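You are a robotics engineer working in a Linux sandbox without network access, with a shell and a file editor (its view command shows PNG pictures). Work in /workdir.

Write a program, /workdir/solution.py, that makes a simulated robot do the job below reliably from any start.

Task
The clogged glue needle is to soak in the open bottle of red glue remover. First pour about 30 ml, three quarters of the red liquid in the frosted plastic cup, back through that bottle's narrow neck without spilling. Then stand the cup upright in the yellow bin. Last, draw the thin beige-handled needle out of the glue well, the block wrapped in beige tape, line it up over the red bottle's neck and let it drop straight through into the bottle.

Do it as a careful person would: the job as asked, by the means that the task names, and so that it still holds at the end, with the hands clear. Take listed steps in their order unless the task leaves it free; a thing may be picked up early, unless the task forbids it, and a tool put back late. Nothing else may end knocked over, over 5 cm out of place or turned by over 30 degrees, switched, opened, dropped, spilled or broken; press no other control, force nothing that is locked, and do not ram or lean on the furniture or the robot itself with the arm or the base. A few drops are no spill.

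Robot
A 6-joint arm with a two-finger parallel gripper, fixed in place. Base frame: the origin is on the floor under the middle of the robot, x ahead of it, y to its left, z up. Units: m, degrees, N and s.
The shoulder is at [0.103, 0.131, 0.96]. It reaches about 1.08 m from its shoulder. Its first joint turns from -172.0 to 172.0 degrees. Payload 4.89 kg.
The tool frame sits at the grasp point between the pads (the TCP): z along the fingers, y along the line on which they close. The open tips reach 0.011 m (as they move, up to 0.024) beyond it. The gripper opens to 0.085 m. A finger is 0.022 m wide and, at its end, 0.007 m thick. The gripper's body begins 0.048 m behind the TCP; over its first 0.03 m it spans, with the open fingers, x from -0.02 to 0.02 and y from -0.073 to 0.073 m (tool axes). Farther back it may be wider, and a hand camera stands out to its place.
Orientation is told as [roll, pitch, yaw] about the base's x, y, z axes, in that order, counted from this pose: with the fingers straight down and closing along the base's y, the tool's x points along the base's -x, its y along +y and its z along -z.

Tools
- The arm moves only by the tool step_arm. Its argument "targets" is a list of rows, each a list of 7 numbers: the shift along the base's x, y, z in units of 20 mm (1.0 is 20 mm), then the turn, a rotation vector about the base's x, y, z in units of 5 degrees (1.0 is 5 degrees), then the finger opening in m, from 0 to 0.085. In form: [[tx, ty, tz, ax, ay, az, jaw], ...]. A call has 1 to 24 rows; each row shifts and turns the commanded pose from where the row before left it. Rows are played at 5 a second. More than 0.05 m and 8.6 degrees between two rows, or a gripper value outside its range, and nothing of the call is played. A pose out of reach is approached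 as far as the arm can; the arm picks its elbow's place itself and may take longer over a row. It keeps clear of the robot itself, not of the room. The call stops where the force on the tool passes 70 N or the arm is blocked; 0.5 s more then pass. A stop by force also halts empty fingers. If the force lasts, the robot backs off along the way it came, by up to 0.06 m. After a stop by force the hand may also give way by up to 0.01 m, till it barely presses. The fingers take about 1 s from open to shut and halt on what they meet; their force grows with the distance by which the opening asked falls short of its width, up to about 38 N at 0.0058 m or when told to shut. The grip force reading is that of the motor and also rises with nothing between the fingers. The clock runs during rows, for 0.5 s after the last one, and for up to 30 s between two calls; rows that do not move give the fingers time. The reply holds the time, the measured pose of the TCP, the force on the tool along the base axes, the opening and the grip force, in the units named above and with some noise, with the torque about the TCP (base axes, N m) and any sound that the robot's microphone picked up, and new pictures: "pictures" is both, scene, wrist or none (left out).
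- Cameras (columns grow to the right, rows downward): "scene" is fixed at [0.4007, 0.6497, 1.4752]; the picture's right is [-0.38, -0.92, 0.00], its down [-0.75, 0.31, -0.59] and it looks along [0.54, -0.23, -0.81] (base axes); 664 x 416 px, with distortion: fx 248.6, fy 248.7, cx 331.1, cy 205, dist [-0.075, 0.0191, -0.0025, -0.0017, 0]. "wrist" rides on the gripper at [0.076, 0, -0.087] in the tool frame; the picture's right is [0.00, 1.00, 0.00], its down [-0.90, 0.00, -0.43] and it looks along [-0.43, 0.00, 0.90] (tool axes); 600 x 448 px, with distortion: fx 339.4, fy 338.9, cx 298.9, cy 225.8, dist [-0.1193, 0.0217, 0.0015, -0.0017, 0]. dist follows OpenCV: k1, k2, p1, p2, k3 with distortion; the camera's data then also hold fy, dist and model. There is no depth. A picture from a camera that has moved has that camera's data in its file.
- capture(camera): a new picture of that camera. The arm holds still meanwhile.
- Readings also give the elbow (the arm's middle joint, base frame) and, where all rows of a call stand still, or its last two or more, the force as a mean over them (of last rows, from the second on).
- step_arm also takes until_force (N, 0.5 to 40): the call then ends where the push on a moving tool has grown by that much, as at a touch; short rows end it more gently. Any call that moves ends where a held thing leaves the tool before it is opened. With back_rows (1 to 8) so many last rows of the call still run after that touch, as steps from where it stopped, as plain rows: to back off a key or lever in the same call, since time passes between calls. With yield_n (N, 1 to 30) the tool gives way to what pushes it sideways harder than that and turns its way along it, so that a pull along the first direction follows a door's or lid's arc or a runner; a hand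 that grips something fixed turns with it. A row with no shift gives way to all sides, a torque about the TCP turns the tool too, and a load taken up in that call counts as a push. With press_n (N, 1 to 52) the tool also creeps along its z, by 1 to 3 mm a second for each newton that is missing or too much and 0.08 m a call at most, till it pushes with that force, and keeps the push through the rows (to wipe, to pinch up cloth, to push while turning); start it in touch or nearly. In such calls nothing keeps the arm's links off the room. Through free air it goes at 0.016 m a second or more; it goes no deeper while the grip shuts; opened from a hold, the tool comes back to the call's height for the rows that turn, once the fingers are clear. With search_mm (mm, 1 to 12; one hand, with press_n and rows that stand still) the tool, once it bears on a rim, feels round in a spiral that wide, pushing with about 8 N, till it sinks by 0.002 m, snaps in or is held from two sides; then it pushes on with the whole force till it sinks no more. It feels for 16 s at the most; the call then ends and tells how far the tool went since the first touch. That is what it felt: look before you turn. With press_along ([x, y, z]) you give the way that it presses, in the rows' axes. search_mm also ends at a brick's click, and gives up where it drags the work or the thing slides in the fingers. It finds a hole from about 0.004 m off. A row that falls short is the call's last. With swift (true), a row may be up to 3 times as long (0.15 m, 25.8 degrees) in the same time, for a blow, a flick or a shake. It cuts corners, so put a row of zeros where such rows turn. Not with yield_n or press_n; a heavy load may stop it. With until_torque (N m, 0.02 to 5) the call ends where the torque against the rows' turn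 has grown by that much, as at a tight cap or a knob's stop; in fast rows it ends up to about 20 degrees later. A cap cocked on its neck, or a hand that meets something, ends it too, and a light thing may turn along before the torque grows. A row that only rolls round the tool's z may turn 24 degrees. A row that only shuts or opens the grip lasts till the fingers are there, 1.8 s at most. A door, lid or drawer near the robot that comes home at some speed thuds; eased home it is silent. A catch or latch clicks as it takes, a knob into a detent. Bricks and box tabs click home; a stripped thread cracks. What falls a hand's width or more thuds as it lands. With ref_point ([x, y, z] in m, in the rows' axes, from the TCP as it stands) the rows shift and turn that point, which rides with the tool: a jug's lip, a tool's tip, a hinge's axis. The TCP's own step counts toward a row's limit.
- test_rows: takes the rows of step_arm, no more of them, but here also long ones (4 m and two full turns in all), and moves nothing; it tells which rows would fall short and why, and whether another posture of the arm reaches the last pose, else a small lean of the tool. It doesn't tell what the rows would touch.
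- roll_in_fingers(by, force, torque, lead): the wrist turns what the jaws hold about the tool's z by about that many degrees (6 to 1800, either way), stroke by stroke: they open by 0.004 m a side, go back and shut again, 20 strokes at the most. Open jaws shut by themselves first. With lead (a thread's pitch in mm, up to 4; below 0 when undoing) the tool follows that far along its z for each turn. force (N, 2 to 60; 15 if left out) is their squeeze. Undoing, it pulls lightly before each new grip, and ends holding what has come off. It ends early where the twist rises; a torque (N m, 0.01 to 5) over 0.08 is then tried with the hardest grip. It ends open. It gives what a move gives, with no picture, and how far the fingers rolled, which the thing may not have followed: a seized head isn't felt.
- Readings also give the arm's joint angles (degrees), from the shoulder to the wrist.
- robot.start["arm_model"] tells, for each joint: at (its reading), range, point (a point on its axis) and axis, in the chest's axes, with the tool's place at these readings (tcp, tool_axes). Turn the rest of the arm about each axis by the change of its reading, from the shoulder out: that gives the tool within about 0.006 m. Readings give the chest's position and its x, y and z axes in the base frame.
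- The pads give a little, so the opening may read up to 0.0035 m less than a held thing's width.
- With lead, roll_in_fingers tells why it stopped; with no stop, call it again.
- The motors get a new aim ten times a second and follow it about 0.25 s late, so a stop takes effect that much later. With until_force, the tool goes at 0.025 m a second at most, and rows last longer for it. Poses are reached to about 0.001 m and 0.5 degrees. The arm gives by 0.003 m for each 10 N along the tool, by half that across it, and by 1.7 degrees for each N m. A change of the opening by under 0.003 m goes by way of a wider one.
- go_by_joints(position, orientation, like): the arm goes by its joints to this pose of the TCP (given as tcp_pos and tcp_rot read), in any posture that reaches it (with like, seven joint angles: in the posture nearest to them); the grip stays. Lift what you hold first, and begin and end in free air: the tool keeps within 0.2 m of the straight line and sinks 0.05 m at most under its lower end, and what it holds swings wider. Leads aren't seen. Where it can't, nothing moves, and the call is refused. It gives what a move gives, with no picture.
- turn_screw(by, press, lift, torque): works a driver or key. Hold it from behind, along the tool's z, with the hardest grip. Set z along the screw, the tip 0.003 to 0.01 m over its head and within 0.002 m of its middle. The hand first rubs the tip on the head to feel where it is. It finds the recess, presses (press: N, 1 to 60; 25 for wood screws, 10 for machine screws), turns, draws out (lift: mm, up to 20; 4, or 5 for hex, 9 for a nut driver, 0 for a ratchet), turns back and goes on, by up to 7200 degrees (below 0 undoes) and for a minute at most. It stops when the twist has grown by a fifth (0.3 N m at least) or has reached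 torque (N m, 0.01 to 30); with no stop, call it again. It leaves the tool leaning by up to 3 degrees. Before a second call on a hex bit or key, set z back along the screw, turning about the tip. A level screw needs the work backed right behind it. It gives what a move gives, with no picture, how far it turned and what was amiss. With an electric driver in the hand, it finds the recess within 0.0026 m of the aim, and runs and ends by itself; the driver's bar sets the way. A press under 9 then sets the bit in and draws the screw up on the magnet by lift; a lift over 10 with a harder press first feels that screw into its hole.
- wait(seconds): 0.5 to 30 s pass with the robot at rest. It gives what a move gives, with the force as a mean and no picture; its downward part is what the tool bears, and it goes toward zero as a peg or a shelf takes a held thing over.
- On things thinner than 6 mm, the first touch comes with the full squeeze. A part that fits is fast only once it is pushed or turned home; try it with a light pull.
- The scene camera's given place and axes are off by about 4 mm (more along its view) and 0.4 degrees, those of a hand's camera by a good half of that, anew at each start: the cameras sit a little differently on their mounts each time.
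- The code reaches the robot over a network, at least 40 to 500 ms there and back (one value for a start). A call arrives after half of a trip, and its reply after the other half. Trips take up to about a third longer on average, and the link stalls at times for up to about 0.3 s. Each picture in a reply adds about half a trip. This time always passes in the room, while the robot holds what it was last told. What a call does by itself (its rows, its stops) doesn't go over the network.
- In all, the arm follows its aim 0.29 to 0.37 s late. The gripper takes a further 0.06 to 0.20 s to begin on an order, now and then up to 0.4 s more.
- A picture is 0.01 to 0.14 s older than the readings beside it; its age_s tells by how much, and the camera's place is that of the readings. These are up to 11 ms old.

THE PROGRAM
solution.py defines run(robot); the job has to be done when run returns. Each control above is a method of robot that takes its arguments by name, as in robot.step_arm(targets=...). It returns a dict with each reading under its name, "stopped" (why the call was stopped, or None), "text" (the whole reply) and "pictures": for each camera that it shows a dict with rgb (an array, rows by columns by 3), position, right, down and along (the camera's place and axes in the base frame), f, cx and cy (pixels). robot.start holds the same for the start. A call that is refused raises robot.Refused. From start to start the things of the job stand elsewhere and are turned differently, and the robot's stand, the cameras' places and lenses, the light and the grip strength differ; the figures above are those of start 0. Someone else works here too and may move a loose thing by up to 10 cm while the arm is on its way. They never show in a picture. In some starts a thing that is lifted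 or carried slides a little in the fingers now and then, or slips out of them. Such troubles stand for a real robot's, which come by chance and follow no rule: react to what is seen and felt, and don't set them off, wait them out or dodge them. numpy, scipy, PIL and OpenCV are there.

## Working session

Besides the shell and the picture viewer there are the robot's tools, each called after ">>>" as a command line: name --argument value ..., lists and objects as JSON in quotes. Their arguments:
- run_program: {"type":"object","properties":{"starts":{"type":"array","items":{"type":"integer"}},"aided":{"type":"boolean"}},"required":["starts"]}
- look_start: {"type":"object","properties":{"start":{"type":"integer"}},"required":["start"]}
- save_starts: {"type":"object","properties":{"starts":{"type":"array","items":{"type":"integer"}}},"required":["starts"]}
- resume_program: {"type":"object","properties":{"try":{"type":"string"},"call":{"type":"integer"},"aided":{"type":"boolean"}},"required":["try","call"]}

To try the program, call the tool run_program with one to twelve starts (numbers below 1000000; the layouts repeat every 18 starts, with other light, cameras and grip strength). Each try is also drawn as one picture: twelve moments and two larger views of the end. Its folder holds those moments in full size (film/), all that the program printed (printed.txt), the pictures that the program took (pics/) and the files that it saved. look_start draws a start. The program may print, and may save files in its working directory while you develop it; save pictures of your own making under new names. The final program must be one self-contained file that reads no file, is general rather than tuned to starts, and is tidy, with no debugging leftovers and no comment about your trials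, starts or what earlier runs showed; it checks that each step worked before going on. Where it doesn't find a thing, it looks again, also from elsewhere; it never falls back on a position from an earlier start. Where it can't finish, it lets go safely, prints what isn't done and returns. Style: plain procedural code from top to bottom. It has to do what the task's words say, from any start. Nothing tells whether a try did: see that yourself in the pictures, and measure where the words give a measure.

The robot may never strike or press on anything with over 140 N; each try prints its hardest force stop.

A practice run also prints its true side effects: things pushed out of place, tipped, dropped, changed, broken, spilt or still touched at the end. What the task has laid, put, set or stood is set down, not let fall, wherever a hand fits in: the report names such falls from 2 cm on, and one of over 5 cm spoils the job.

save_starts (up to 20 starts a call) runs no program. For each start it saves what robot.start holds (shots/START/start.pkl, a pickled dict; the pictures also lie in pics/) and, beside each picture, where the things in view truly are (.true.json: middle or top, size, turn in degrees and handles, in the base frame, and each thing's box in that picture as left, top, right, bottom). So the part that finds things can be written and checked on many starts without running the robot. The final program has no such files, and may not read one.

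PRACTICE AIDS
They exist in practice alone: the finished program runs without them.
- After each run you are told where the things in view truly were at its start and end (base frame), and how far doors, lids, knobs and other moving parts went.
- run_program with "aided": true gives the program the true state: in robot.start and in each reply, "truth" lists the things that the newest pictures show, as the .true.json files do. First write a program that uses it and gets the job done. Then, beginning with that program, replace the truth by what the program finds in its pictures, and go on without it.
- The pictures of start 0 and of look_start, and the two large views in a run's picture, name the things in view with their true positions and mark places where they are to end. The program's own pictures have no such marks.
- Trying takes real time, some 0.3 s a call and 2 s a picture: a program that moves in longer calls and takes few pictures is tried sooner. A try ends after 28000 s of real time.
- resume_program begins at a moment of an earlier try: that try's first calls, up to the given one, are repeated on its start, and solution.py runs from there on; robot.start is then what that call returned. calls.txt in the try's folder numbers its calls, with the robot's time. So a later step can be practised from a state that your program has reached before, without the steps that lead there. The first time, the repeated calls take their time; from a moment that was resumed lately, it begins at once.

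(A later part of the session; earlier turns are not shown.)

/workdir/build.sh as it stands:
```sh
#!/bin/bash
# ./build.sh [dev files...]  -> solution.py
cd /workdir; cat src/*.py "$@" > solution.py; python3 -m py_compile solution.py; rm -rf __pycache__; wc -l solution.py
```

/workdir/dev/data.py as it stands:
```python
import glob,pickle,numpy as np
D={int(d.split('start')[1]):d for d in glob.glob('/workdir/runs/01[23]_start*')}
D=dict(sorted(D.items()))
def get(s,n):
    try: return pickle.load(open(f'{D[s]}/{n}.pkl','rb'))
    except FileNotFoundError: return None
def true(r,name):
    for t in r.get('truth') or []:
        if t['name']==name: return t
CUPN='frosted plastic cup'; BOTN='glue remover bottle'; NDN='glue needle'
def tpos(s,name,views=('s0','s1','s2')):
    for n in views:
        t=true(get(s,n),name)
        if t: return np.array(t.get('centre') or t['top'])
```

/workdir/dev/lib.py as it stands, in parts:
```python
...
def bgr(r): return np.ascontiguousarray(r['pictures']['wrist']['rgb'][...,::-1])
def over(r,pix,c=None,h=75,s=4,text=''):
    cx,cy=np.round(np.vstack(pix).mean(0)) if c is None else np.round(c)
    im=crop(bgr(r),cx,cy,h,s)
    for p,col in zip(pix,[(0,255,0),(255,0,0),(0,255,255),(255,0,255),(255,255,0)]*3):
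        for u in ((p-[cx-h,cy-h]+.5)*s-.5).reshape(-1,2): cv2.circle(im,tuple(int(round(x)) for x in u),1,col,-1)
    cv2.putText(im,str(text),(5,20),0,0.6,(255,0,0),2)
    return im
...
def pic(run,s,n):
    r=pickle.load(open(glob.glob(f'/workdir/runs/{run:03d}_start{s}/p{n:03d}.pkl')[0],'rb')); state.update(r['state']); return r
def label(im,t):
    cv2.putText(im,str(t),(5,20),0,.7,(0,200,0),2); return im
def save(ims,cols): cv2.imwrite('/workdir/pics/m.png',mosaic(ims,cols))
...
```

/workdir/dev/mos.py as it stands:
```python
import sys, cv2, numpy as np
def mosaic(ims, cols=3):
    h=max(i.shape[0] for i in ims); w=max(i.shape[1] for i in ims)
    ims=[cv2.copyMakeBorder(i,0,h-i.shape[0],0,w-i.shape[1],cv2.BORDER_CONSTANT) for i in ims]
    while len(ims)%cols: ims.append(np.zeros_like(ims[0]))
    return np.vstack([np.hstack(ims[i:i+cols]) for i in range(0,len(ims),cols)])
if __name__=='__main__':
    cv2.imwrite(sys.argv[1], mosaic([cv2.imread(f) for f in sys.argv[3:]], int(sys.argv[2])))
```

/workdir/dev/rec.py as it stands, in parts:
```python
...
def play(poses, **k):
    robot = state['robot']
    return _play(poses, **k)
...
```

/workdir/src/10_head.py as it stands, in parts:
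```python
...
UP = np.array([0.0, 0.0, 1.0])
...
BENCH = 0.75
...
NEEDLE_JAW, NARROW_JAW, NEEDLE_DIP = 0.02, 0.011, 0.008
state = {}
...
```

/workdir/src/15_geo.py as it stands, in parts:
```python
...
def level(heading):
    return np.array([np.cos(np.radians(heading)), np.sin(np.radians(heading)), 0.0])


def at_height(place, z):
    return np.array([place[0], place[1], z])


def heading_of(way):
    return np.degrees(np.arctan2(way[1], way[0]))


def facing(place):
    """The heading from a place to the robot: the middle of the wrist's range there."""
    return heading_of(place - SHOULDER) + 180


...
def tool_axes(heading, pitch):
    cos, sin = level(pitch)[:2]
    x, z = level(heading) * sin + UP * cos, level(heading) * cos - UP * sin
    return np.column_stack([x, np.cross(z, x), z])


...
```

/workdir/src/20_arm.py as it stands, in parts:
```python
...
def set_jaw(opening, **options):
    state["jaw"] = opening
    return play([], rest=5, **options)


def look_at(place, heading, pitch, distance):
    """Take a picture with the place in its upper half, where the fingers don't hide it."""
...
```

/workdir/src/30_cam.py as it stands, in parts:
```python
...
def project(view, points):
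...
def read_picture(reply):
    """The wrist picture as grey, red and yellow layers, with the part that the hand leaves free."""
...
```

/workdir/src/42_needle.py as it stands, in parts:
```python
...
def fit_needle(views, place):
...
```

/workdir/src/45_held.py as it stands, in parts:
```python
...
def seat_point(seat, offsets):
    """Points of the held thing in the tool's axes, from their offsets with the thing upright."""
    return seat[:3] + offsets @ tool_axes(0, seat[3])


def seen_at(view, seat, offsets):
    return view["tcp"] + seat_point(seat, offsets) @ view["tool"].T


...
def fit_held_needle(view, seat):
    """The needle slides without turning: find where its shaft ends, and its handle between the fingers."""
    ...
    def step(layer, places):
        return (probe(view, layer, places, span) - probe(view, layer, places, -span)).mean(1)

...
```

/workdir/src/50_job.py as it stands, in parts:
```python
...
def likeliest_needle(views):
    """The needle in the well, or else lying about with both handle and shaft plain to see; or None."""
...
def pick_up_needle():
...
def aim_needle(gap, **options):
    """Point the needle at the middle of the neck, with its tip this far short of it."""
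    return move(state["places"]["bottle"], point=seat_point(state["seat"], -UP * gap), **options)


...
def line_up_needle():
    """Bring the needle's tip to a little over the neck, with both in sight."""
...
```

View /workdir/pics/m.png

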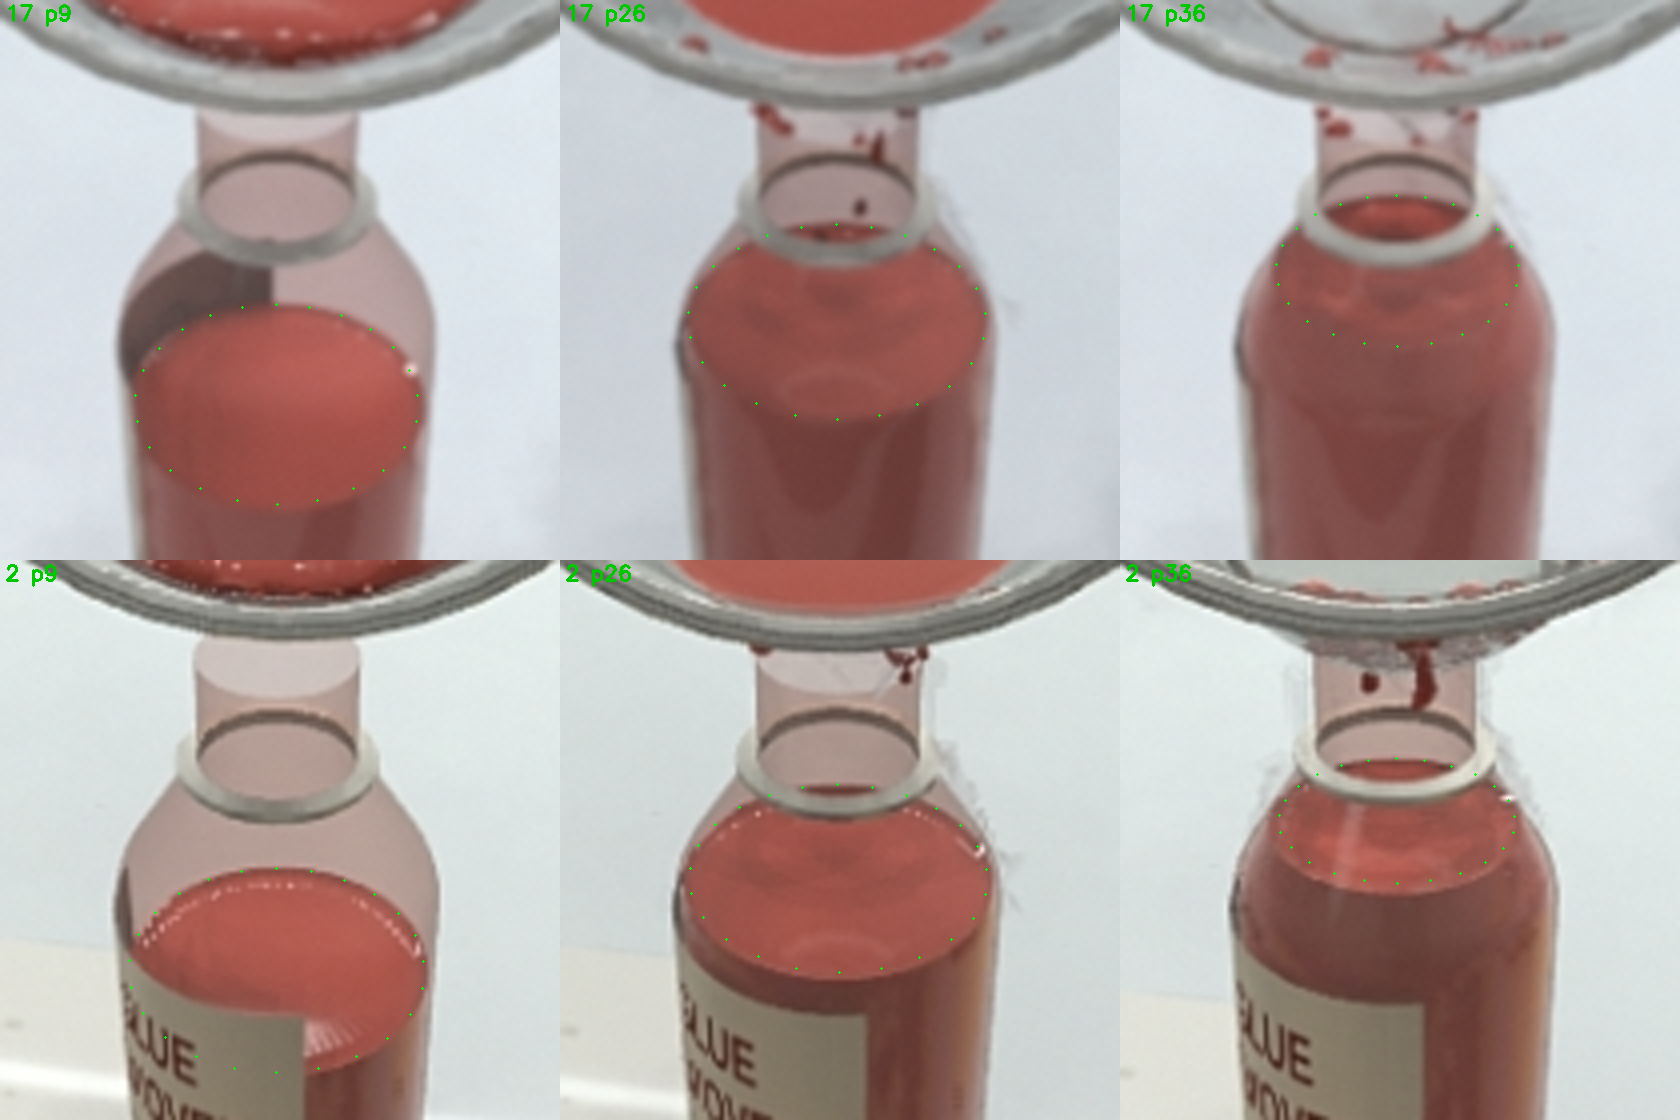

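```bash
cd /workdir/dev && cat > z.py <<'E'
from lib import *
ims=[]
for s,ns in ((18,(36,37,38,39)),(19,(36,38))):
  for n in ns:
    r=pic(23,s,n); v=read_picture(r)
    print(s,n,state['seat'],state['mount'])
    q,se=fit_held_needle(v,state['seat'])
    P=project(v,seen_at(v,se,np.outer([0,0.043,0.068],UP)))
    P0=project(v,seen_at(v,state['seat'],np.outer([0,0.043,0.068],UP)))
    im=cv2.resize(bgr(r)[60:340,265:335],None,fx=4,fy=4,interpolation=cv2.INTER_CUBIC)
    for p in P: cv2.line(im,(170,int((p[1]-60+.5)*4)),(200,int((p[1]-60+.5)*4)),(0,255,0),1)
    for p in P0: cv2.line(im,(70,int((p[1]-60+.5)*4)),(100,int((p[1]-60+.5)*4)),(255,0,0),1)
    ims.append(label(im,f'{s} p{n} {q:.2f}'))
save(ims,6)
E
python3 z.py
```

```text
18 36 [  0.0308   0.       0.052  120.0044] [0.0003 0.0004 0.0011]
18 37 [  0.0308   0.       0.052  120.0044] [0.0003 0.0004 0.0011]
18 38 [  0.0478   0.       0.0676 120.0044] [0.0003 0.0004 0.0011]
18 39 [  0.0475   0.       0.0689 120.0044] [0.0003 0.0004 0.0011]
19 36 [  0.0308   0.       0.052  119.9978] [-0.0004  0.0009  0.0014]
19 38 [  0.0313   0.       0.0529 119.9978] [-0.0004  0.0009  0.0014]
```

View /workdir/pics/m.png

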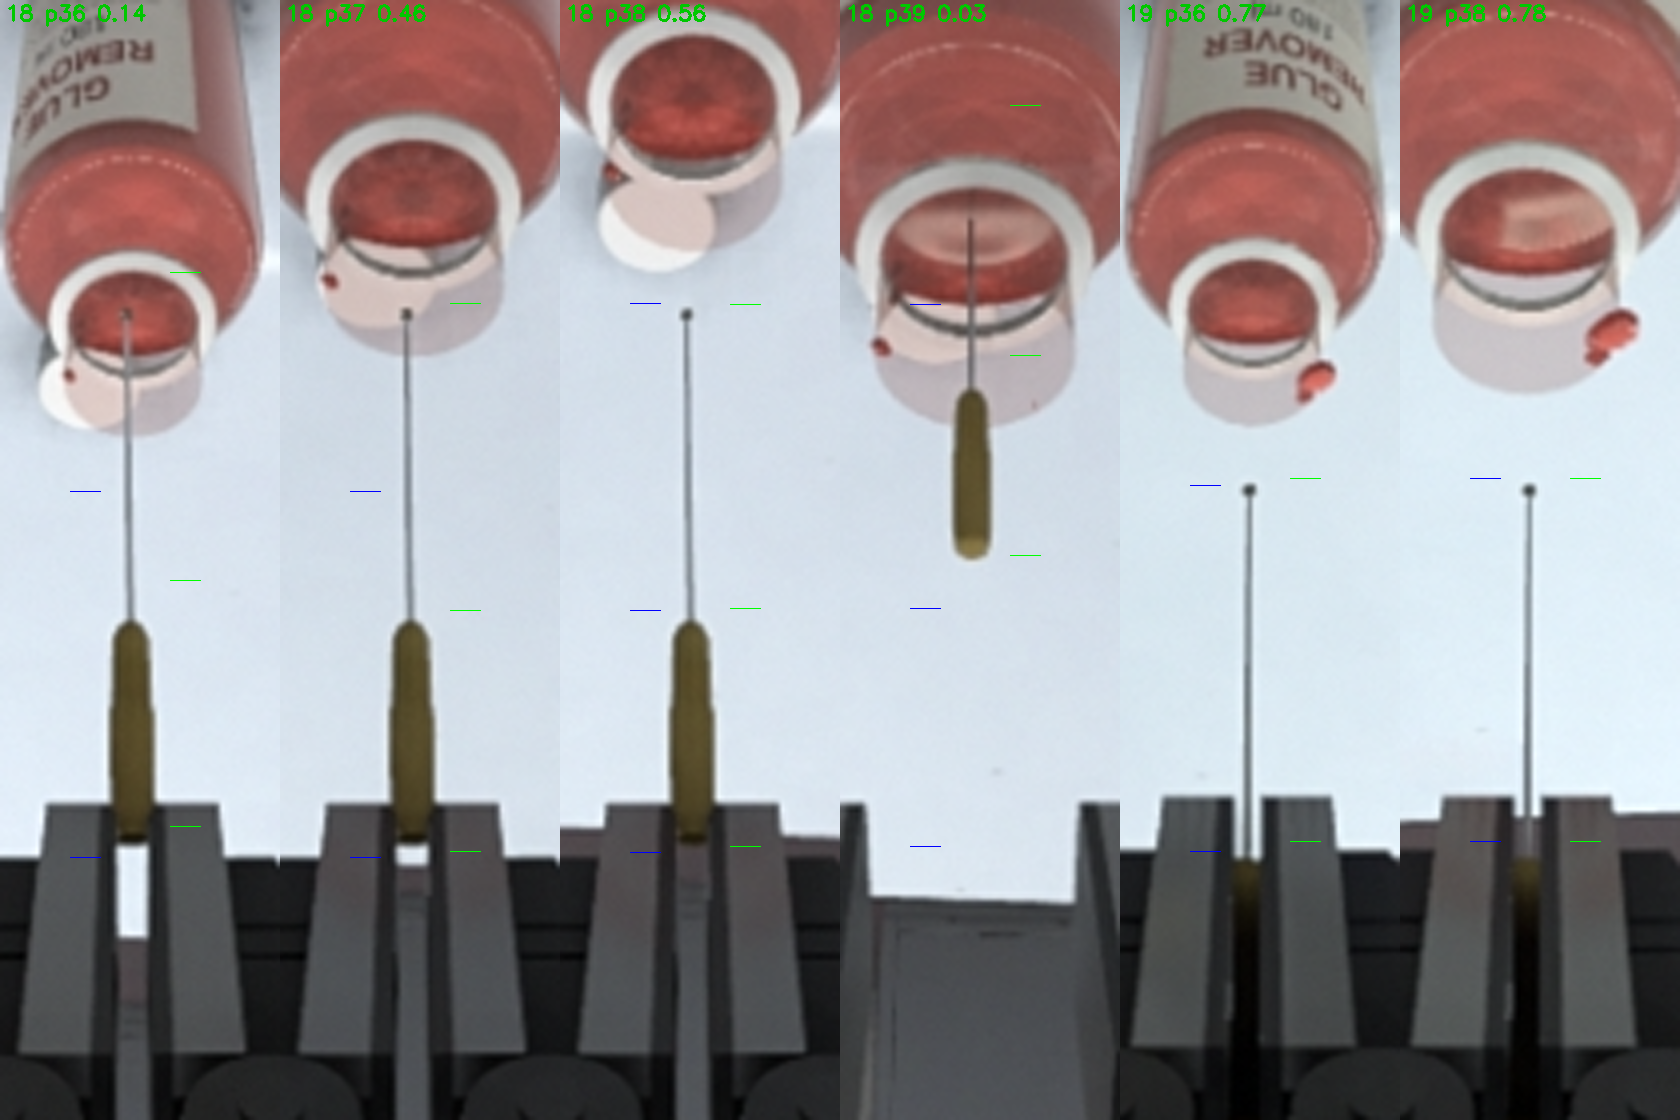

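```bash
cd /workdir && for f in runs/0{17,18,19,20,21}_*/log.txt; do echo -n "$(echo $f | cut -d/ -f2): "; grep fit_held_needle $f | head -3 | awk '{printf "(%s %s %s) ",$2,$4,$6}'; echo; done | grep "(" | cut -c1-100; cat > dev/x4.py <<'E'
def pour(): state["places"]["free spot"] = at_height(state["places"]["well"], BENCH) + [-0.1, 0.1, 0]
def bin_the_cup(): pass
_fn = find_needle
def side_views(n):
    for turn in (-75, 75):
        look_at(n[0], facing(n[0]) + turn, 118, 0.2)
def find_needle():
    n = _fn(); side_views(n); return n
_rise = rise
def rise():
    if state["held"] == "needle": play([], picture=True, rest=2)
    _rise()
def drop_the_needle():
    if not state["held"]:
        pick_up_needle()
    line_up_needle()
    aim_needle(-NEEDLE_DIP, speed=0.02, touch=2.5, rest=2, picture=True)
    state["held"] = None
    set_jaw(NEEDLE_JAW, picture=True)
    rise()
def persist(step):
    try: step()
    except Setback as s: print(s)
E
./build.sh dev/x4.py dev/rec.py
```

```text
017_start3: (0.52 0.0518 0.0391) (0.89 0.0534 0.0359) (0.89 0.0534 0.0359) 
017_start5: (0.59 0.0493 0.0397) (0.86 0.0526 0.0353) (0.88 0.0526 0.0353) 
017_start7: (0.83 0.0339 0.0514) (0.85 0.0342 0.05) (0.84 0.0342 0.05) 
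018_start0: (0.85 0.0302 0.053) (0.78 0.0297 0.0532) (0.81 0.0297 0.0532) 
018_start1: (0.64 0.0581 0.0137) 
018_start13: (0.40 -0.0602 0.016) (0.09 -0.0584 0.0149) 
018_start14: (0.47 0.0598 0.0104) (0.50 0.0558 0.0359) (0.87 0.0553 0.0358) 
018_start15: (0.72 0.0291 0.0553) (0.75 0.0291 0.0553) (0.72 0.0291 0.0553) 
018_start2: (0.70 0.0593 0.0078) (0.84 0.0605 0.006) (0.84 0.0605 0.006) 
018_start6: (0.48 0.0563 0.0165) 
018_start8: (0.58 0.0559 0.0172) (0.66 0.0545 0.0375) (0.75 0.0555 0.0347) 
020_start13: (0.95 0.0551 -0.0197) 
020_start14: (0.45 0.052 0.0277) (0.93 0.0568 0.021) (0.90 0.0568 0.021) 
020_start2: (0.89 0.0559 -0.0122) (0.72 0.0525 0.0302) (0.94 0.0525 0.0302) 
020_start6: (0.51 0.0626 0.012) (0.54 0.0626 0.012) (0.49 0.0626 0.012) 
020_start8: (0.73 0.0575 0.0212) (0.69 0.0561 0.0227) (0.59 0.0571 0.0217) 
021_start18: (0.75 0.0374 0.0586) (0.87 0.0372 0.0593) (0.84 0.0374 0.0586) 
021_start19: (0.85 0.0319 0.0531) (0.91 0.0319 0.0531) (0.90 0.0397 0.0457) 
021_start20: (0.68 0.0358 0.0567) (0.80 0.036 0.0571) (0.77 0.0358 0.0578) 
021_start21: (0.77 0.038 0.0606) (0.89 0.038 0.0606) (0.88 0.038 0.0606) 
021_start22: (0.84 0.0333 0.0535) (0.87 0.0333 0.0535) (0.87 0.0333 0.0535) 
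021_start23: (0.69 0.0321 0.0525) (0.64 0.033 0.0491) (0.57 0.0332 0.0484) 
1227 solution.py
```

>>> run_program --starts '[18,20,21,13,3,5,7,9]' --aided true

```text
start 18: the program ran to its end; ended at 110 s after 38 calls; force stops 0; side effects: none; picture: runs/024_start18/film.png
truly, at the start (base frame, m): frosted plastic cup middle [0.497, 0.6, 0.793], turned -27.0 degrees; glue remover bottle middle [0.569, 0.781, 0.816], turned -6.0 degrees; glue needle middle [0.583, 0.52, 0.788], turned -44.0 degrees; steel tweezers middle [0.523, 0.367, 0.757], turned 123.0 degrees; tweezer arm middle [0.517, 0.364, 0.757], turned to -0.0 degrees (shut 0.0, open 6.0); hook dish middle [0.583, 0.424, 0.757], turned -45.0 degrees; hatch dish middle [0.711, 0.329, 0.757], turned -45.0 degrees
truly, at the end (base frame, m): frosted plastic cup middle [0.497, 0.6, 0.793], turned -27.0 degrees; glue remover bottle middle [0.569, 0.781, 0.816], turned -6.0 degrees; lid middle [0.636, 0.849, 0.758], turned -45.0 degrees; glue bottle middle [0.69, 0.617, 0.811], turned 115.0 degrees; taped glue well middle [0.585, 0.513, 0.769], turned -45.0 degrees; tank hull middle [0.315, 0.734, 0.759], turned 35.0 degrees; bag of spare wheels middle [0.806, 0.619, 0.754]; tank hull middle [0.437, 0.462, 0.762], turned -58.0 degrees; plate dish middle [0.682, 0.422, 0.757], turned -45.0 degrees
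truly, parts that move: tweezer arm turns from 0 (shut) to 6 (open) degrees: -0 at the start, -0 to -0 on the way, -0 at the end
Done.

start 20: the program ran to its end; ended at 115 s after 40 calls; force stops 0; side effects: glue needle is still touched; picture: runs/024_start20/film.png
truly, at the start (base frame, m): frosted plastic cup middle [0.42, 0.758, 0.793], turned -1.0 degrees; glue remover bottle middle [0.327, 0.582, 0.816], turned -80.0 degrees; glue needle middle [0.512, 0.52, 0.788], turned -44.0 degrees
truly, at the end (base frame, m): frosted plastic cup middle [0.42, 0.758, 0.793], turned -1.0 degrees; glue remover bottle middle [0.327, 0.582, 0.816], turned -80.0 degrees; glue needle middle [0.326, 0.579, 0.95], turned -60.0 degrees; armour plate middle [0.394, 0.547, 0.751], turned 5.0 degrees; tank hull middle [0.366, 0.463, 0.762], turned -58.0 degrees; black dipping cap middle [0.46, 0.493, 0.754], turned -45.0 degrees; tank hull middle [0.244, 0.734, 0.759], turned 35.0 degrees; taped glue well middle [0.513, 0.514, 0.769], turned -45.0 degrees; tow hook middle [0.496, 0.45, 0.754], turned -47.0 degrees; tow hook middle [0.503, 0.452, 0.754], turned -152.0 degrees; lid middle [0.619, 0.617, 0.868], turned 115.0 degrees; tow hook middle [0.51, 0.455, 0.754], turned -6.0 degrees; tow hook middle [0.506, 0.448, 0.754], turned -180.0 degrees; tow hook middle [0.505, 0.443, 0.754], turned 87.0 degrees; tow hook middle [0.513, 0.45, 0.754], turned 5.0 degrees; tow hook middle [0.519, 0.453, 0.754], turned 46.0 degrees
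truly, parts that move: tweezer arm turns from 0 (shut) to 6 (open) degrees: -0 at the start, -0 to -0 on the way, -0 at the end
the needle is not seen in the fingers
Done.

start 21: the program ran to its end; ended at 109 s after 39 calls; force stops 0; side effects: none; picture: runs/024_start21/film.png
truly, at the start (base frame, m): frosted plastic cup middle [0.366, 0.604, 0.793], turned 112.0 degrees; glue remover bottle middle [0.344, 0.834, 0.816], turned -163.0 degrees; glue needle middle [0.512, 0.52, 0.788], turned -44.0 degrees; steel tweezers middle [0.453, 0.367, 0.757], turned 123.0 degrees; tweezer arm middle [0.446, 0.364, 0.757], turned to -0.0 degrees (shut 0.0, open 6.0); hook dish middle [0.512, 0.424, 0.757], turned -45.0 degrees; lid middle [0.619, 0.617, 0.868], turned 115.0 degrees; plate dish middle [0.611, 0.422, 0.757], turned -45.0 degrees; hatch dish middle [0.641, 0.329, 0.757], turned -45.0 degrees; black dipping cap middle [0.46, 0.493, 0.754], turned -45.0 degrees; taped glue well middle [0.514, 0.514, 0.769], turned -45.0 degrees; tank hull middle [0.366, 0.462, 0.762], turned -58.0 degrees; wheel dish middle [0.627, 0.515, 0.757], turned -45.0 degrees; spare wheel middle [0.587, 0.542, 0.751], turned -45.0 degrees
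truly, at the end (base frame, m): frosted plastic cup middle [0.366, 0.604, 0.793], turned 112.0 degrees; glue remover bottle middle [0.344, 0.834, 0.816], turned -163.0 degrees; tank hull middle [0.244, 0.734, 0.759], turned 35.0 degrees; lid middle [0.566, 0.849, 0.758], turned -45.0 degrees; taped glue well middle [0.514, 0.513, 0.769], turned -45.0 degrees; black dipping cap middle [0.46, 0.493, 0.754], turned -45.0 degrees; dial middle [0.198, 1.202, 0.798], turned to 0.0 degrees (shut 0.0, open 355.0); tank hull middle [0.366, 0.462, 0.762], turned -58.0 degrees
truly, parts that move: tweezer arm turns from 0 (shut) to 6 (open) degrees: -0 at the start, -0 to -0 on the way, -0 at the end; dial turns from 0 (shut) to 355 (open) degrees: 0 at the start, 0 to 0 on the way, 0 at the end
Done.

start 13: the program ran to its end; ended at 104 s after 38 calls; force stops 0; side effects: none; picture: runs/024_start13/film.png
truly, at the start (base frame, m): frosted plastic cup middle [0.44, 0.765, 0.793], turned -175.0 degrees; glue remover bottle middle [0.391, 0.853, 0.816], turned 129.0 degrees
truly, at the end (base frame, m): frosted plastic cup middle [0.44, 0.765, 0.793], turned -175.0 degrees; glue remover bottle middle [0.391, 0.853, 0.816], turned 129.0 degrees; tank hull middle [0.279, 0.769, 0.759], turned 35.0 degrees; lid middle [0.601, 0.884, 0.758], turned -45.0 degrees; lid middle [0.654, 0.652, 0.868], turned 115.0 degrees; glue bottle middle [0.654, 0.652, 0.811], turned 115.0 degrees; black dipping cap middle [0.495, 0.529, 0.754], turned -45.0 degrees; tank hull middle [0.401, 0.498, 0.762], turned -58.0 degrees
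truly, parts that move: dial turns from 0 (shut) to 355 (open) degrees: 0 at the start, 0 to 0 on the way, 0 at the end
Done.

start 3: the program ran to its end; ended at 107 s after 39 calls; force stops 0; side effects: none; picture: runs/024_start3/film.png
truly, at the start (base frame, m): frosted plastic cup middle [0.366, 0.604, 0.793], turned 112.0 degrees; glue remover bottle middle [0.344, 0.834, 0.816], turned -163.0 degrees; reject bin top [0.907, 0.219, 0.754], turned -37.0 degrees; glue needle middle [0.512, 0.52, 0.788], turned -44.0 degrees; tweezer arm middle [0.446, 0.364, 0.757], turned to -0.0 degrees (shut 0.0, open 6.0); steel tweezers middle [0.453, 0.367, 0.757], turned 123.0 degrees; tank hull middle [0.366, 0.462, 0.762], turned -58.0 degrees
truly, at the end (base frame, m): frosted plastic cup middle [0.366, 0.604, 0.793], turned 112.0 degrees; glue remover bottle middle [0.344, 0.834, 0.816], turned -163.0 degrees; reject bin top [0.907, 0.219, 0.754], turned -37.0 degrees; tank hull middle [0.244, 0.734, 0.759], turned 35.0 degrees; lid middle [0.566, 0.849, 0.758], turned -45.0 degrees; lid middle [0.619, 0.617, 0.868], turned 115.0 degrees; glue bottle middle [0.619, 0.617, 0.811], turned 115.0 degrees; taped glue well middle [0.514, 0.514, 0.769], turned -45.0 degrees; black dipping cap middle [0.46, 0.493, 0.754], turned -45.0 degrees; dial middle [0.198, 1.202, 0.798], turned to 0.0 degrees (shut 0.0, open 355.0); tank hull middle [0.366, 0.462, 0.762], turned -58.0 degrees
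truly, parts that move: tweezer arm turns from 0 (shut) to 6 (open) degrees: -0 at the start, -0 to -0 on the way, -0 at the end; dial turns from 0 (shut) to 355 (open) degrees: 0 at the start, 0 to 0 on the way, 0 at the end
Done.

start 5: the program ran to its end; ended at 107 s after 39 calls; force stops 0; side effects: none; picture: runs/024_start5/film.png
truly, at the start (base frame, m): frosted plastic cup middle [0.293, 0.813, 0.793], turned 26.0 degrees; glue remover bottle middle [0.25, 0.602, 0.816], turned 139.0 degrees; glue needle middle [0.441, 0.52, 0.788], turned -44.0 degrees
truly, at the end (base frame, m): frosted plastic cup middle [0.293, 0.813, 0.793], turned 26.0 degrees; glue remover bottle middle [0.25, 0.602, 0.816], turned 139.0 degrees; tank hull middle [0.296, 0.462, 0.762], turned -58.0 degrees; tank hull middle [0.173, 0.734, 0.759], turned 35.0 degrees; black dipping cap middle [0.389, 0.493, 0.754], turned -45.0 degrees; taped glue well middle [0.443, 0.513, 0.769], turned -45.0 degrees; lid middle [0.548, 0.617, 0.868], turned 115.0 degrees; hook dish middle [0.441, 0.424, 0.757], turned -45.0 degrees; glue bottle middle [0.548, 0.617, 0.811], turned 115.0 degrees; tweezer arm middle [0.375, 0.364, 0.757], turned to -0.0 degrees (shut 0.0, open 6.0); spare wheel middle [0.517, 0.542, 0.751], turned -45.0 degrees; steel tweezers middle [0.382, 0.367, 0.757], turned 123.0 degrees; spare wheel middle [0.55, 0.543, 0.753], turned -45.0 degrees; wheel dish middle [0.556, 0.515, 0.757], turned -45.0 degrees; plate dish middle [0.54, 0.422, 0.757], turned -45.0 degrees; lid middle [0.495, 0.849, 0.758], turned -45.0 degrees
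truly, parts that move: tweezer arm turns from 0 (shut) to 6 (open) degrees: -0 at the start, -0 to -0 on the way, -0 at the end
Done.

start 7: the program ran to its end; ended at 112 s after 40 calls; force stops 0; side effects: none; picture: runs/024_start7/film.png
truly, at the start (base frame, m): frosted plastic cup middle [0.387, 0.627, 0.793], turned 104.0 degrees; glue remover bottle middle [0.538, 0.86, 0.816], turned 27.0 degrees
truly, at the end (base frame, m): frosted plastic cup middle [0.387, 0.627, 0.793], turned 104.0 degrees; glue remover bottle middle [0.538, 0.86, 0.816], turned 27.0 degrees; lid middle [0.636, 0.849, 0.758], turned -45.0 degrees; lid middle [0.689, 0.617, 0.868], turned 115.0 degrees; glue bottle middle [0.689, 0.617, 0.811], turned 115.0 degrees; tank hull middle [0.314, 0.734, 0.759], turned 35.0 degrees; taped glue well middle [0.585, 0.514, 0.769], turned -45.0 degrees; bag of spare wheels middle [0.805, 0.62, 0.754]; domed cream lid middle [0.76, 0.561, 0.779], turned -45.0 degrees; hand cream pot middle [0.76, 0.561, 0.759], turned -45.0 degrees; black dipping cap middle [0.531, 0.493, 0.754], turned -45.0 degrees
truly, parts that move: tweezer arm turns from 0 (shut) to 6 (open) degrees: -0 at the start, -0 to -0 on the way, -0 at the end
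Done.

start 9: the program ran to its end; ended at 108 s after 39 calls; force stops 0; side effects: none; picture: runs/024_start9/film.png
truly, at the start (base frame, m): frosted plastic cup middle [0.331, 0.827, 0.793], turned -167.0 degrees; glue remover bottle middle [0.381, 0.935, 0.816], turned -106.0 degrees; glue needle middle [0.476, 0.556, 0.788], turned -44.0 degrees; tweezer arm middle [0.41, 0.4, 0.757], turned to -0.0 degrees (shut 0.0, open 6.0); steel tweezers middle [0.417, 0.403, 0.757], turned 123.0 degrees
truly, at the end (base frame, m): frosted plastic cup middle [0.331, 0.827, 0.793], turned -167.0 degrees; glue remover bottle middle [0.381, 0.935, 0.816], turned -106.0 degrees; lid middle [0.53, 0.884, 0.758], turned -45.0 degrees; tank hull middle [0.208, 0.769, 0.759], turned 35.0 degrees; glue bottle middle [0.583, 0.652, 0.811], turned 115.0 degrees; dial middle [0.162, 1.238, 0.798], turned to 0.0 degrees (shut 0.0, open 355.0); curing timer middle [0.162, 1.238, 0.767], turned -35.0 degrees; taped glue well middle [0.478, 0.55, 0.769], turned -45.0 degrees
truly, parts that move: tweezer arm turns from 0 (shut) to 6 (open) degrees: -0 at the start, -0 to -0 on the way, -0 at the end; dial turns from 0 (shut) to 355 (open) degrees: 0 at the start, 0 to 0 on the way, 0 at the end
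Done.
```

```bash
cd /workdir/dev && cat > t_tr.py <<'E'
from lib import *
run=int(sys.argv[1]); first=True
for d in sorted(glob.glob(f'/workdir/runs/{run:03d}_start*')):
    s=int(d.split('start')[1]); ps=[l.split() for l in open(d+'/log.txt') if l[0]=='p']
    print('==',s, [l.strip()[17:] for l in open(d+'/log.txt') if 'likeliest' in l])
    last=None
    for p in ps[7:]:
        n=int(p[0][1:]); r=pic(run,s,n); v=read_picture(r)
        T=r['truth']; T=T['wrist'] if isinstance(T,dict) and 'wrist' in T else T
        t=[x for x in T if 'needle' in str(x)]
        if not t: continue
        t=t[0]
        if first: print(t); first=False
        if state['held']:
            m=(np.array(t['middle'])-v['tcp'])@v['tool']; q,se=fit_held_needle(v,state['seat'])
            if last is None: m0=m
            R=tool_axes(0,120)
            line=f"true {(R@m*1000).round(1)} slide {(R@(m-m0)*1000).round(1)} | seat {(R@seat_point(state['seat'],UP*.034)*1000).round(1)} fit {q:.2f} {(R@seat_point(se,UP*.034)*1000).round(1)} size {t.get('size')}"
            if last is None or np.abs(m-last).max()>0.0012 or p is ps[-2]: print(n,p[6],line)
            last=m
E
python3 t_tr.py 24
```

```text
== 13 ['[ 0.5493  0.5607  0.8066 -0.1352 -0.2057 -0.9692]']
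{'name': 'glue needle', 'centre': [0.547, 0.556, 0.788], 'size': [0.004, 0.004, 0.068], 'yaw': -44.0, 'tilt': 15, 'foot_top_z': [0.754, 0.821]}Traceback (most recent call last):
  File "/workdir/dev/t_tr.py", line 15, in <module>
    m=(np.array(t['middle'])-v['tcp'])@v['tool']; q,se=fit_held_needle(v,state['seat'])
                ~^^^^^^^^^^
KeyError: 'middle'
```

```bash
cd /workdir/dev && sed -i "s/t\['middle'\]/t['centre']/; s/size {t.get('size')}/tilt {t.get('tilt')}/" t_tr.py && python3 t_tr.py 24
```

```text
== 13 ['[ 0.5493  0.5607  0.8066 -0.1352 -0.2057 -0.9692]']
{'name': 'glue needle', 'centre': [0.547, 0.556, 0.788], 'size': [0.004, 0.004, 0.068], 'yaw': -44.0, 'tilt': 15, 'foot_top_z': [0.754, 0.821]}
11 p105.8 true [  1.9   0.3 -25.2] slide [0. 0. 0.] | seat [  0.6   0.  -26.5] fit 0.85 [  2.6   0.  -26. ] tilt 15
13 p115.0 true [  5.9  -0.3 -24.8] slide [ 4.  -0.5  0.5] | seat [  0.6   0.  -26.5] fit 0.81 [  7.6   0.  -25.5] tilt 6
17 p120.0 true [  6.4   0.9 -24.3] slide [4.5 0.6 0.9] | seat [  7.6   0.  -25.5] fit 0.81 [  7.1   0.  -25.5] tilt 1
== 18 ['[ 0.5851  0.5239  0.8088 -0.098  -0.2188 -0.9708]']
11 p106.1 true [  0.7   0.4 -26.3] slide [0. 0. 0.] | seat [  0.6   0.  -26.5] fit 0.85 [  1.6   0.  -28. ] tilt 15
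17 p120.0 true [  0.1  -0.6 -26.5] slide [-0.6 -0.9 -0.2] | seat [  1.1   0.  -28.5] fit 0.79 [  0.1   0.  -28.5] tilt 1
== 20 ['[ 0.5149  0.5252  0.8051 -0.1311 -0.1881 -0.9734]']
11 p106.7 true [  3.5  -0.1 -23. ] slide [0. 0. 0.] | seat [  0.6   0.  -26.5] fit 0.85 [  4.6   0.  -24.5] tilt 15
19 p120.0 true [  4.2  -0.4 -23.5] slide [ 0.7 -0.3 -0.5] | seat [  0.6   0.  -26.5] fit 0.03 [  4.6   0.  -24.5] tilt 1
== 21 ['[ 0.5155  0.5257  0.8074 -0.0818 -0.1877 -0.9788]']
11 p108.2 true [  4.2   0.4 -27.1] slide [0. 0. 0.] | seat [  0.6   0.  -26.4] fit 0.85 [  7.1   0.  -26.4] tilt 15
17 p120.0 true [  3.5   0.1 -26.3] slide [-0.7 -0.4  0.8] | seat [  7.1   0.  -26.4] fit 0.81 [  7.1   0.  -26.4] tilt 3
== 3 ['[ 0.5156  0.5254  0.8067 -0.098  -0.1995 -0.975 ]']
11 p107.2 true [  3.1   0.1 -24.2] slide [0. 0. 0.] | seat [  0.6   0.  -26.5] fit 0.85 [  4.1   0.  -25.5] tilt 14
17 p120.0 true [  2.6  -0.1 -24.3] slide [-0.4 -0.2 -0.1] | seat [  4.1   0.  -25.5] fit 0.82 [  3.1   0.  -25.5] tilt 1
== 5 ['[ 0.444   0.5243  0.8087 -0.1048 -0.2206 -0.9697]']
11 p105.9 true [  0.5   0.3 -26.9] slide [0. 0. 0.] | seat [  0.6   0.  -26.5] fit 0.85 [  2.1   0.  -27.5] tilt 15
17 p120.0 true [  0.1   0.1 -25.9] slide [-0.4 -0.2  1. ] | seat [  2.1   0.  -27.5] fit 0.79 [  2.1   0.  -27.5] tilt 1
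== 7 ['[ 0.5854  0.5253  0.8086 -0.1086 -0.2075 -0.9722]']
12 p106.5 true [  2.9   0.1 -26.7] slide [0. 0. 0.] | seat [  0.6   0.  -26.5] fit 0.85 [  3.1   0.  -28.5] tilt 14
16 p120.0 true [  7.1   0.2 -26.9] slide [ 4.2  0.1 -0.2] | seat [  3.6   0.  -28.5] fit 0.78 [ 10.6   0.  -27. ] tilt 4
18 p120.0 true [  7.7   0.3 -26.9] slide [ 4.7  0.2 -0.2] | seat [ 10.6   0.  -27. ] fit 0.51 [ 11.6   0.  -26.5] tilt 4
== 9 ['[ 0.4784  0.5612  0.8074 -0.136  -0.2048 -0.9693]']
11 p105.8 true [  2.2   0.3 -25.4] slide [0. 0. 0.] | seat [  0.6   0.  -26.5] fit 0.85 [  2.6   0.  -26.5] tilt 15
13 p115.0 true [  3.6   1.1 -24.8] slide [1.4 0.8 0.6] | seat [  0.6   0.  -26.5] fit 0.81 [  4.1   0.  -26.5] tilt 6
17 p120.0 true [  4.    0.2 -24.4] slide [ 1.8 -0.1  1. ] | seat [  4.1   0.  -26.5] fit 0.54 [  3.1   0.  -27. ] tilt 0
```

```bash
cd /workdir/dev && cat > z.py <<'E'
from lib import *
run=24; ims=[]
for d in sorted(glob.glob(f'/workdir/runs/{run:03d}_start*')):
    s=int(d.split('start')[1]); ps=[l.split() for l in open(d+'/log.txt') if l[0]=='p']
    A=[pic(run,s,int(p[0][1:])) for p in ps if 'views_round' in p[4]][:3]
    B=[pic(run,s,int(p[0][1:])) for p in ps if 'side_views' in p[4]][:2]
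    c=np.array([x for x in A[0]['truth'] if x['name']=='glue needle'][0]['centre'])
    A=[read_picture(r) for r in A]; BV=[read_picture(r) for r in B]
    n0=likeliest_needle(A)
    out=''
    for V in (None,BV,BV+A[2:],BV+A):
        t=time.time(); q,n=(0,n0) if V is None else fit_needle(V,n0[0])
        e=(n[0]+n[1]*0.0215-c)*1000
        out+=f'| {q:.2f} fwd {e@level(241):4.1f} side {e@level(331):4.1f} z {e[2]:4.1f} lean {np.degrees(np.arccos(-n[1][2])):.1f} h {heading_of(n[1])%360:.0f} '
    print(s,out, round(time.time()-t,2))
    if s in (20,7):
        for r,v in zip(B,BV): ims.append(over(r,[project(v,n[0]+np.outer([-.0125,.0125,.03],n[1]))],c=project(v,n[0]),h=70,s=3))
        for p in (ps[-7 if s==7 else -9],ps[-3]):
            r=pic(run,s,int(p[0][1:])); ims.append(over(r,[np.zeros((1,2))],c=(300,260),h=105,s=2,text=p[0]))
save(ims,4)
E
python3 z.py
```

```text
13 | 0.00 fwd  0.1 side -0.6 z -2.2 lean 14.2 h 237 | 0.83 fwd -0.5 side -0.3 z -1.6 lean 13.6 h 241 | 0.84 fwd -1.1 side  0.6 z -1.3 lean 12.3 h 248 | 0.79 fwd -0.6 side -0.2 z -1.8 lean 13.1 h 241  0.41
18 | 0.00 fwd  0.7 side  0.4 z -0.1 lean 13.9 h 246 | 0.74 fwd  1.2 side  0.6 z -0.9 lean 15.6 h 247 | 0.74 fwd  0.8 side  0.0 z -1.2 lean 14.4 h 242 | 0.68 fwd  0.7 side  0.1 z -1.1 lean 13.9 h 241  0.43
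20 | 0.00 fwd -1.1 side -0.5 z -3.8 lean 13.3 h 235 | 0.73 fwd -0.4 side -0.1 z -1.6 lean 14.9 h 239 | 0.71 fwd -0.4 side  0.0 z -2.0 lean 14.6 h 242 | 0.65 fwd -0.6 side  0.1 z -2.0 lean 14.8 h 241  0.44
21 | 0.00 fwd -2.3 side  0.8 z -1.6 lean 11.8 h 246 | 0.75 fwd -1.2 side  0.0 z -1.2 lean 14.0 h 240 | 0.77 fwd -1.3 side  0.7 z -1.0 lean 13.6 h 246 | 0.69 fwd -1.6 side  0.3 z -0.4 lean 13.9 h 242  0.42
3 | 0.00 fwd -1.7 side  0.8 z -2.3 lean 12.8 h 244 | 0.80 fwd -1.2 side  1.1 z -1.4 lean 13.5 h 249 | 0.82 fwd -0.7 side  0.3 z -1.7 lean 13.5 h 240 | 0.73 fwd -0.8 side  0.9 z -2.1 lean 14.5 h 245  0.41
5 | 0.00 fwd  0.0 side  0.9 z -0.1 lean 14.1 h 245 | 0.75 fwd  0.2 side  0.2 z -1.1 lean 14.0 h 240 | 0.78 fwd  0.5 side  0.7 z -1.7 lean 14.5 h 243 | 0.72 fwd -0.0 side  0.9 z -0.5 lean 14.4 h 245  0.44
7 | 0.00 fwd -0.4 side  1.0 z -0.3 lean 13.5 h 242 | 0.64 fwd  0.6 side  1.6 z -0.4 lean 15.5 h 245 | 0.61 fwd  0.9 side  1.3 z -1.0 lean 15.9 h 244 | 0.56 fwd  0.3 side  1.4 z -0.3 lean 15.3 h 245  0.45
9 | 0.00 fwd -0.5 side -0.8 z -1.4 lean 14.2 h 236 | 0.75 fwd -0.5 side  0.9 z -0.5 lean 13.8 h 247 | 0.70 fwd  0.2 side -0.9 z -1.2 lean 15.2 h 234 | 0.66 fwd -0.6 side  0.4 z -1.1 lean 13.5 h 247  0.46
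```

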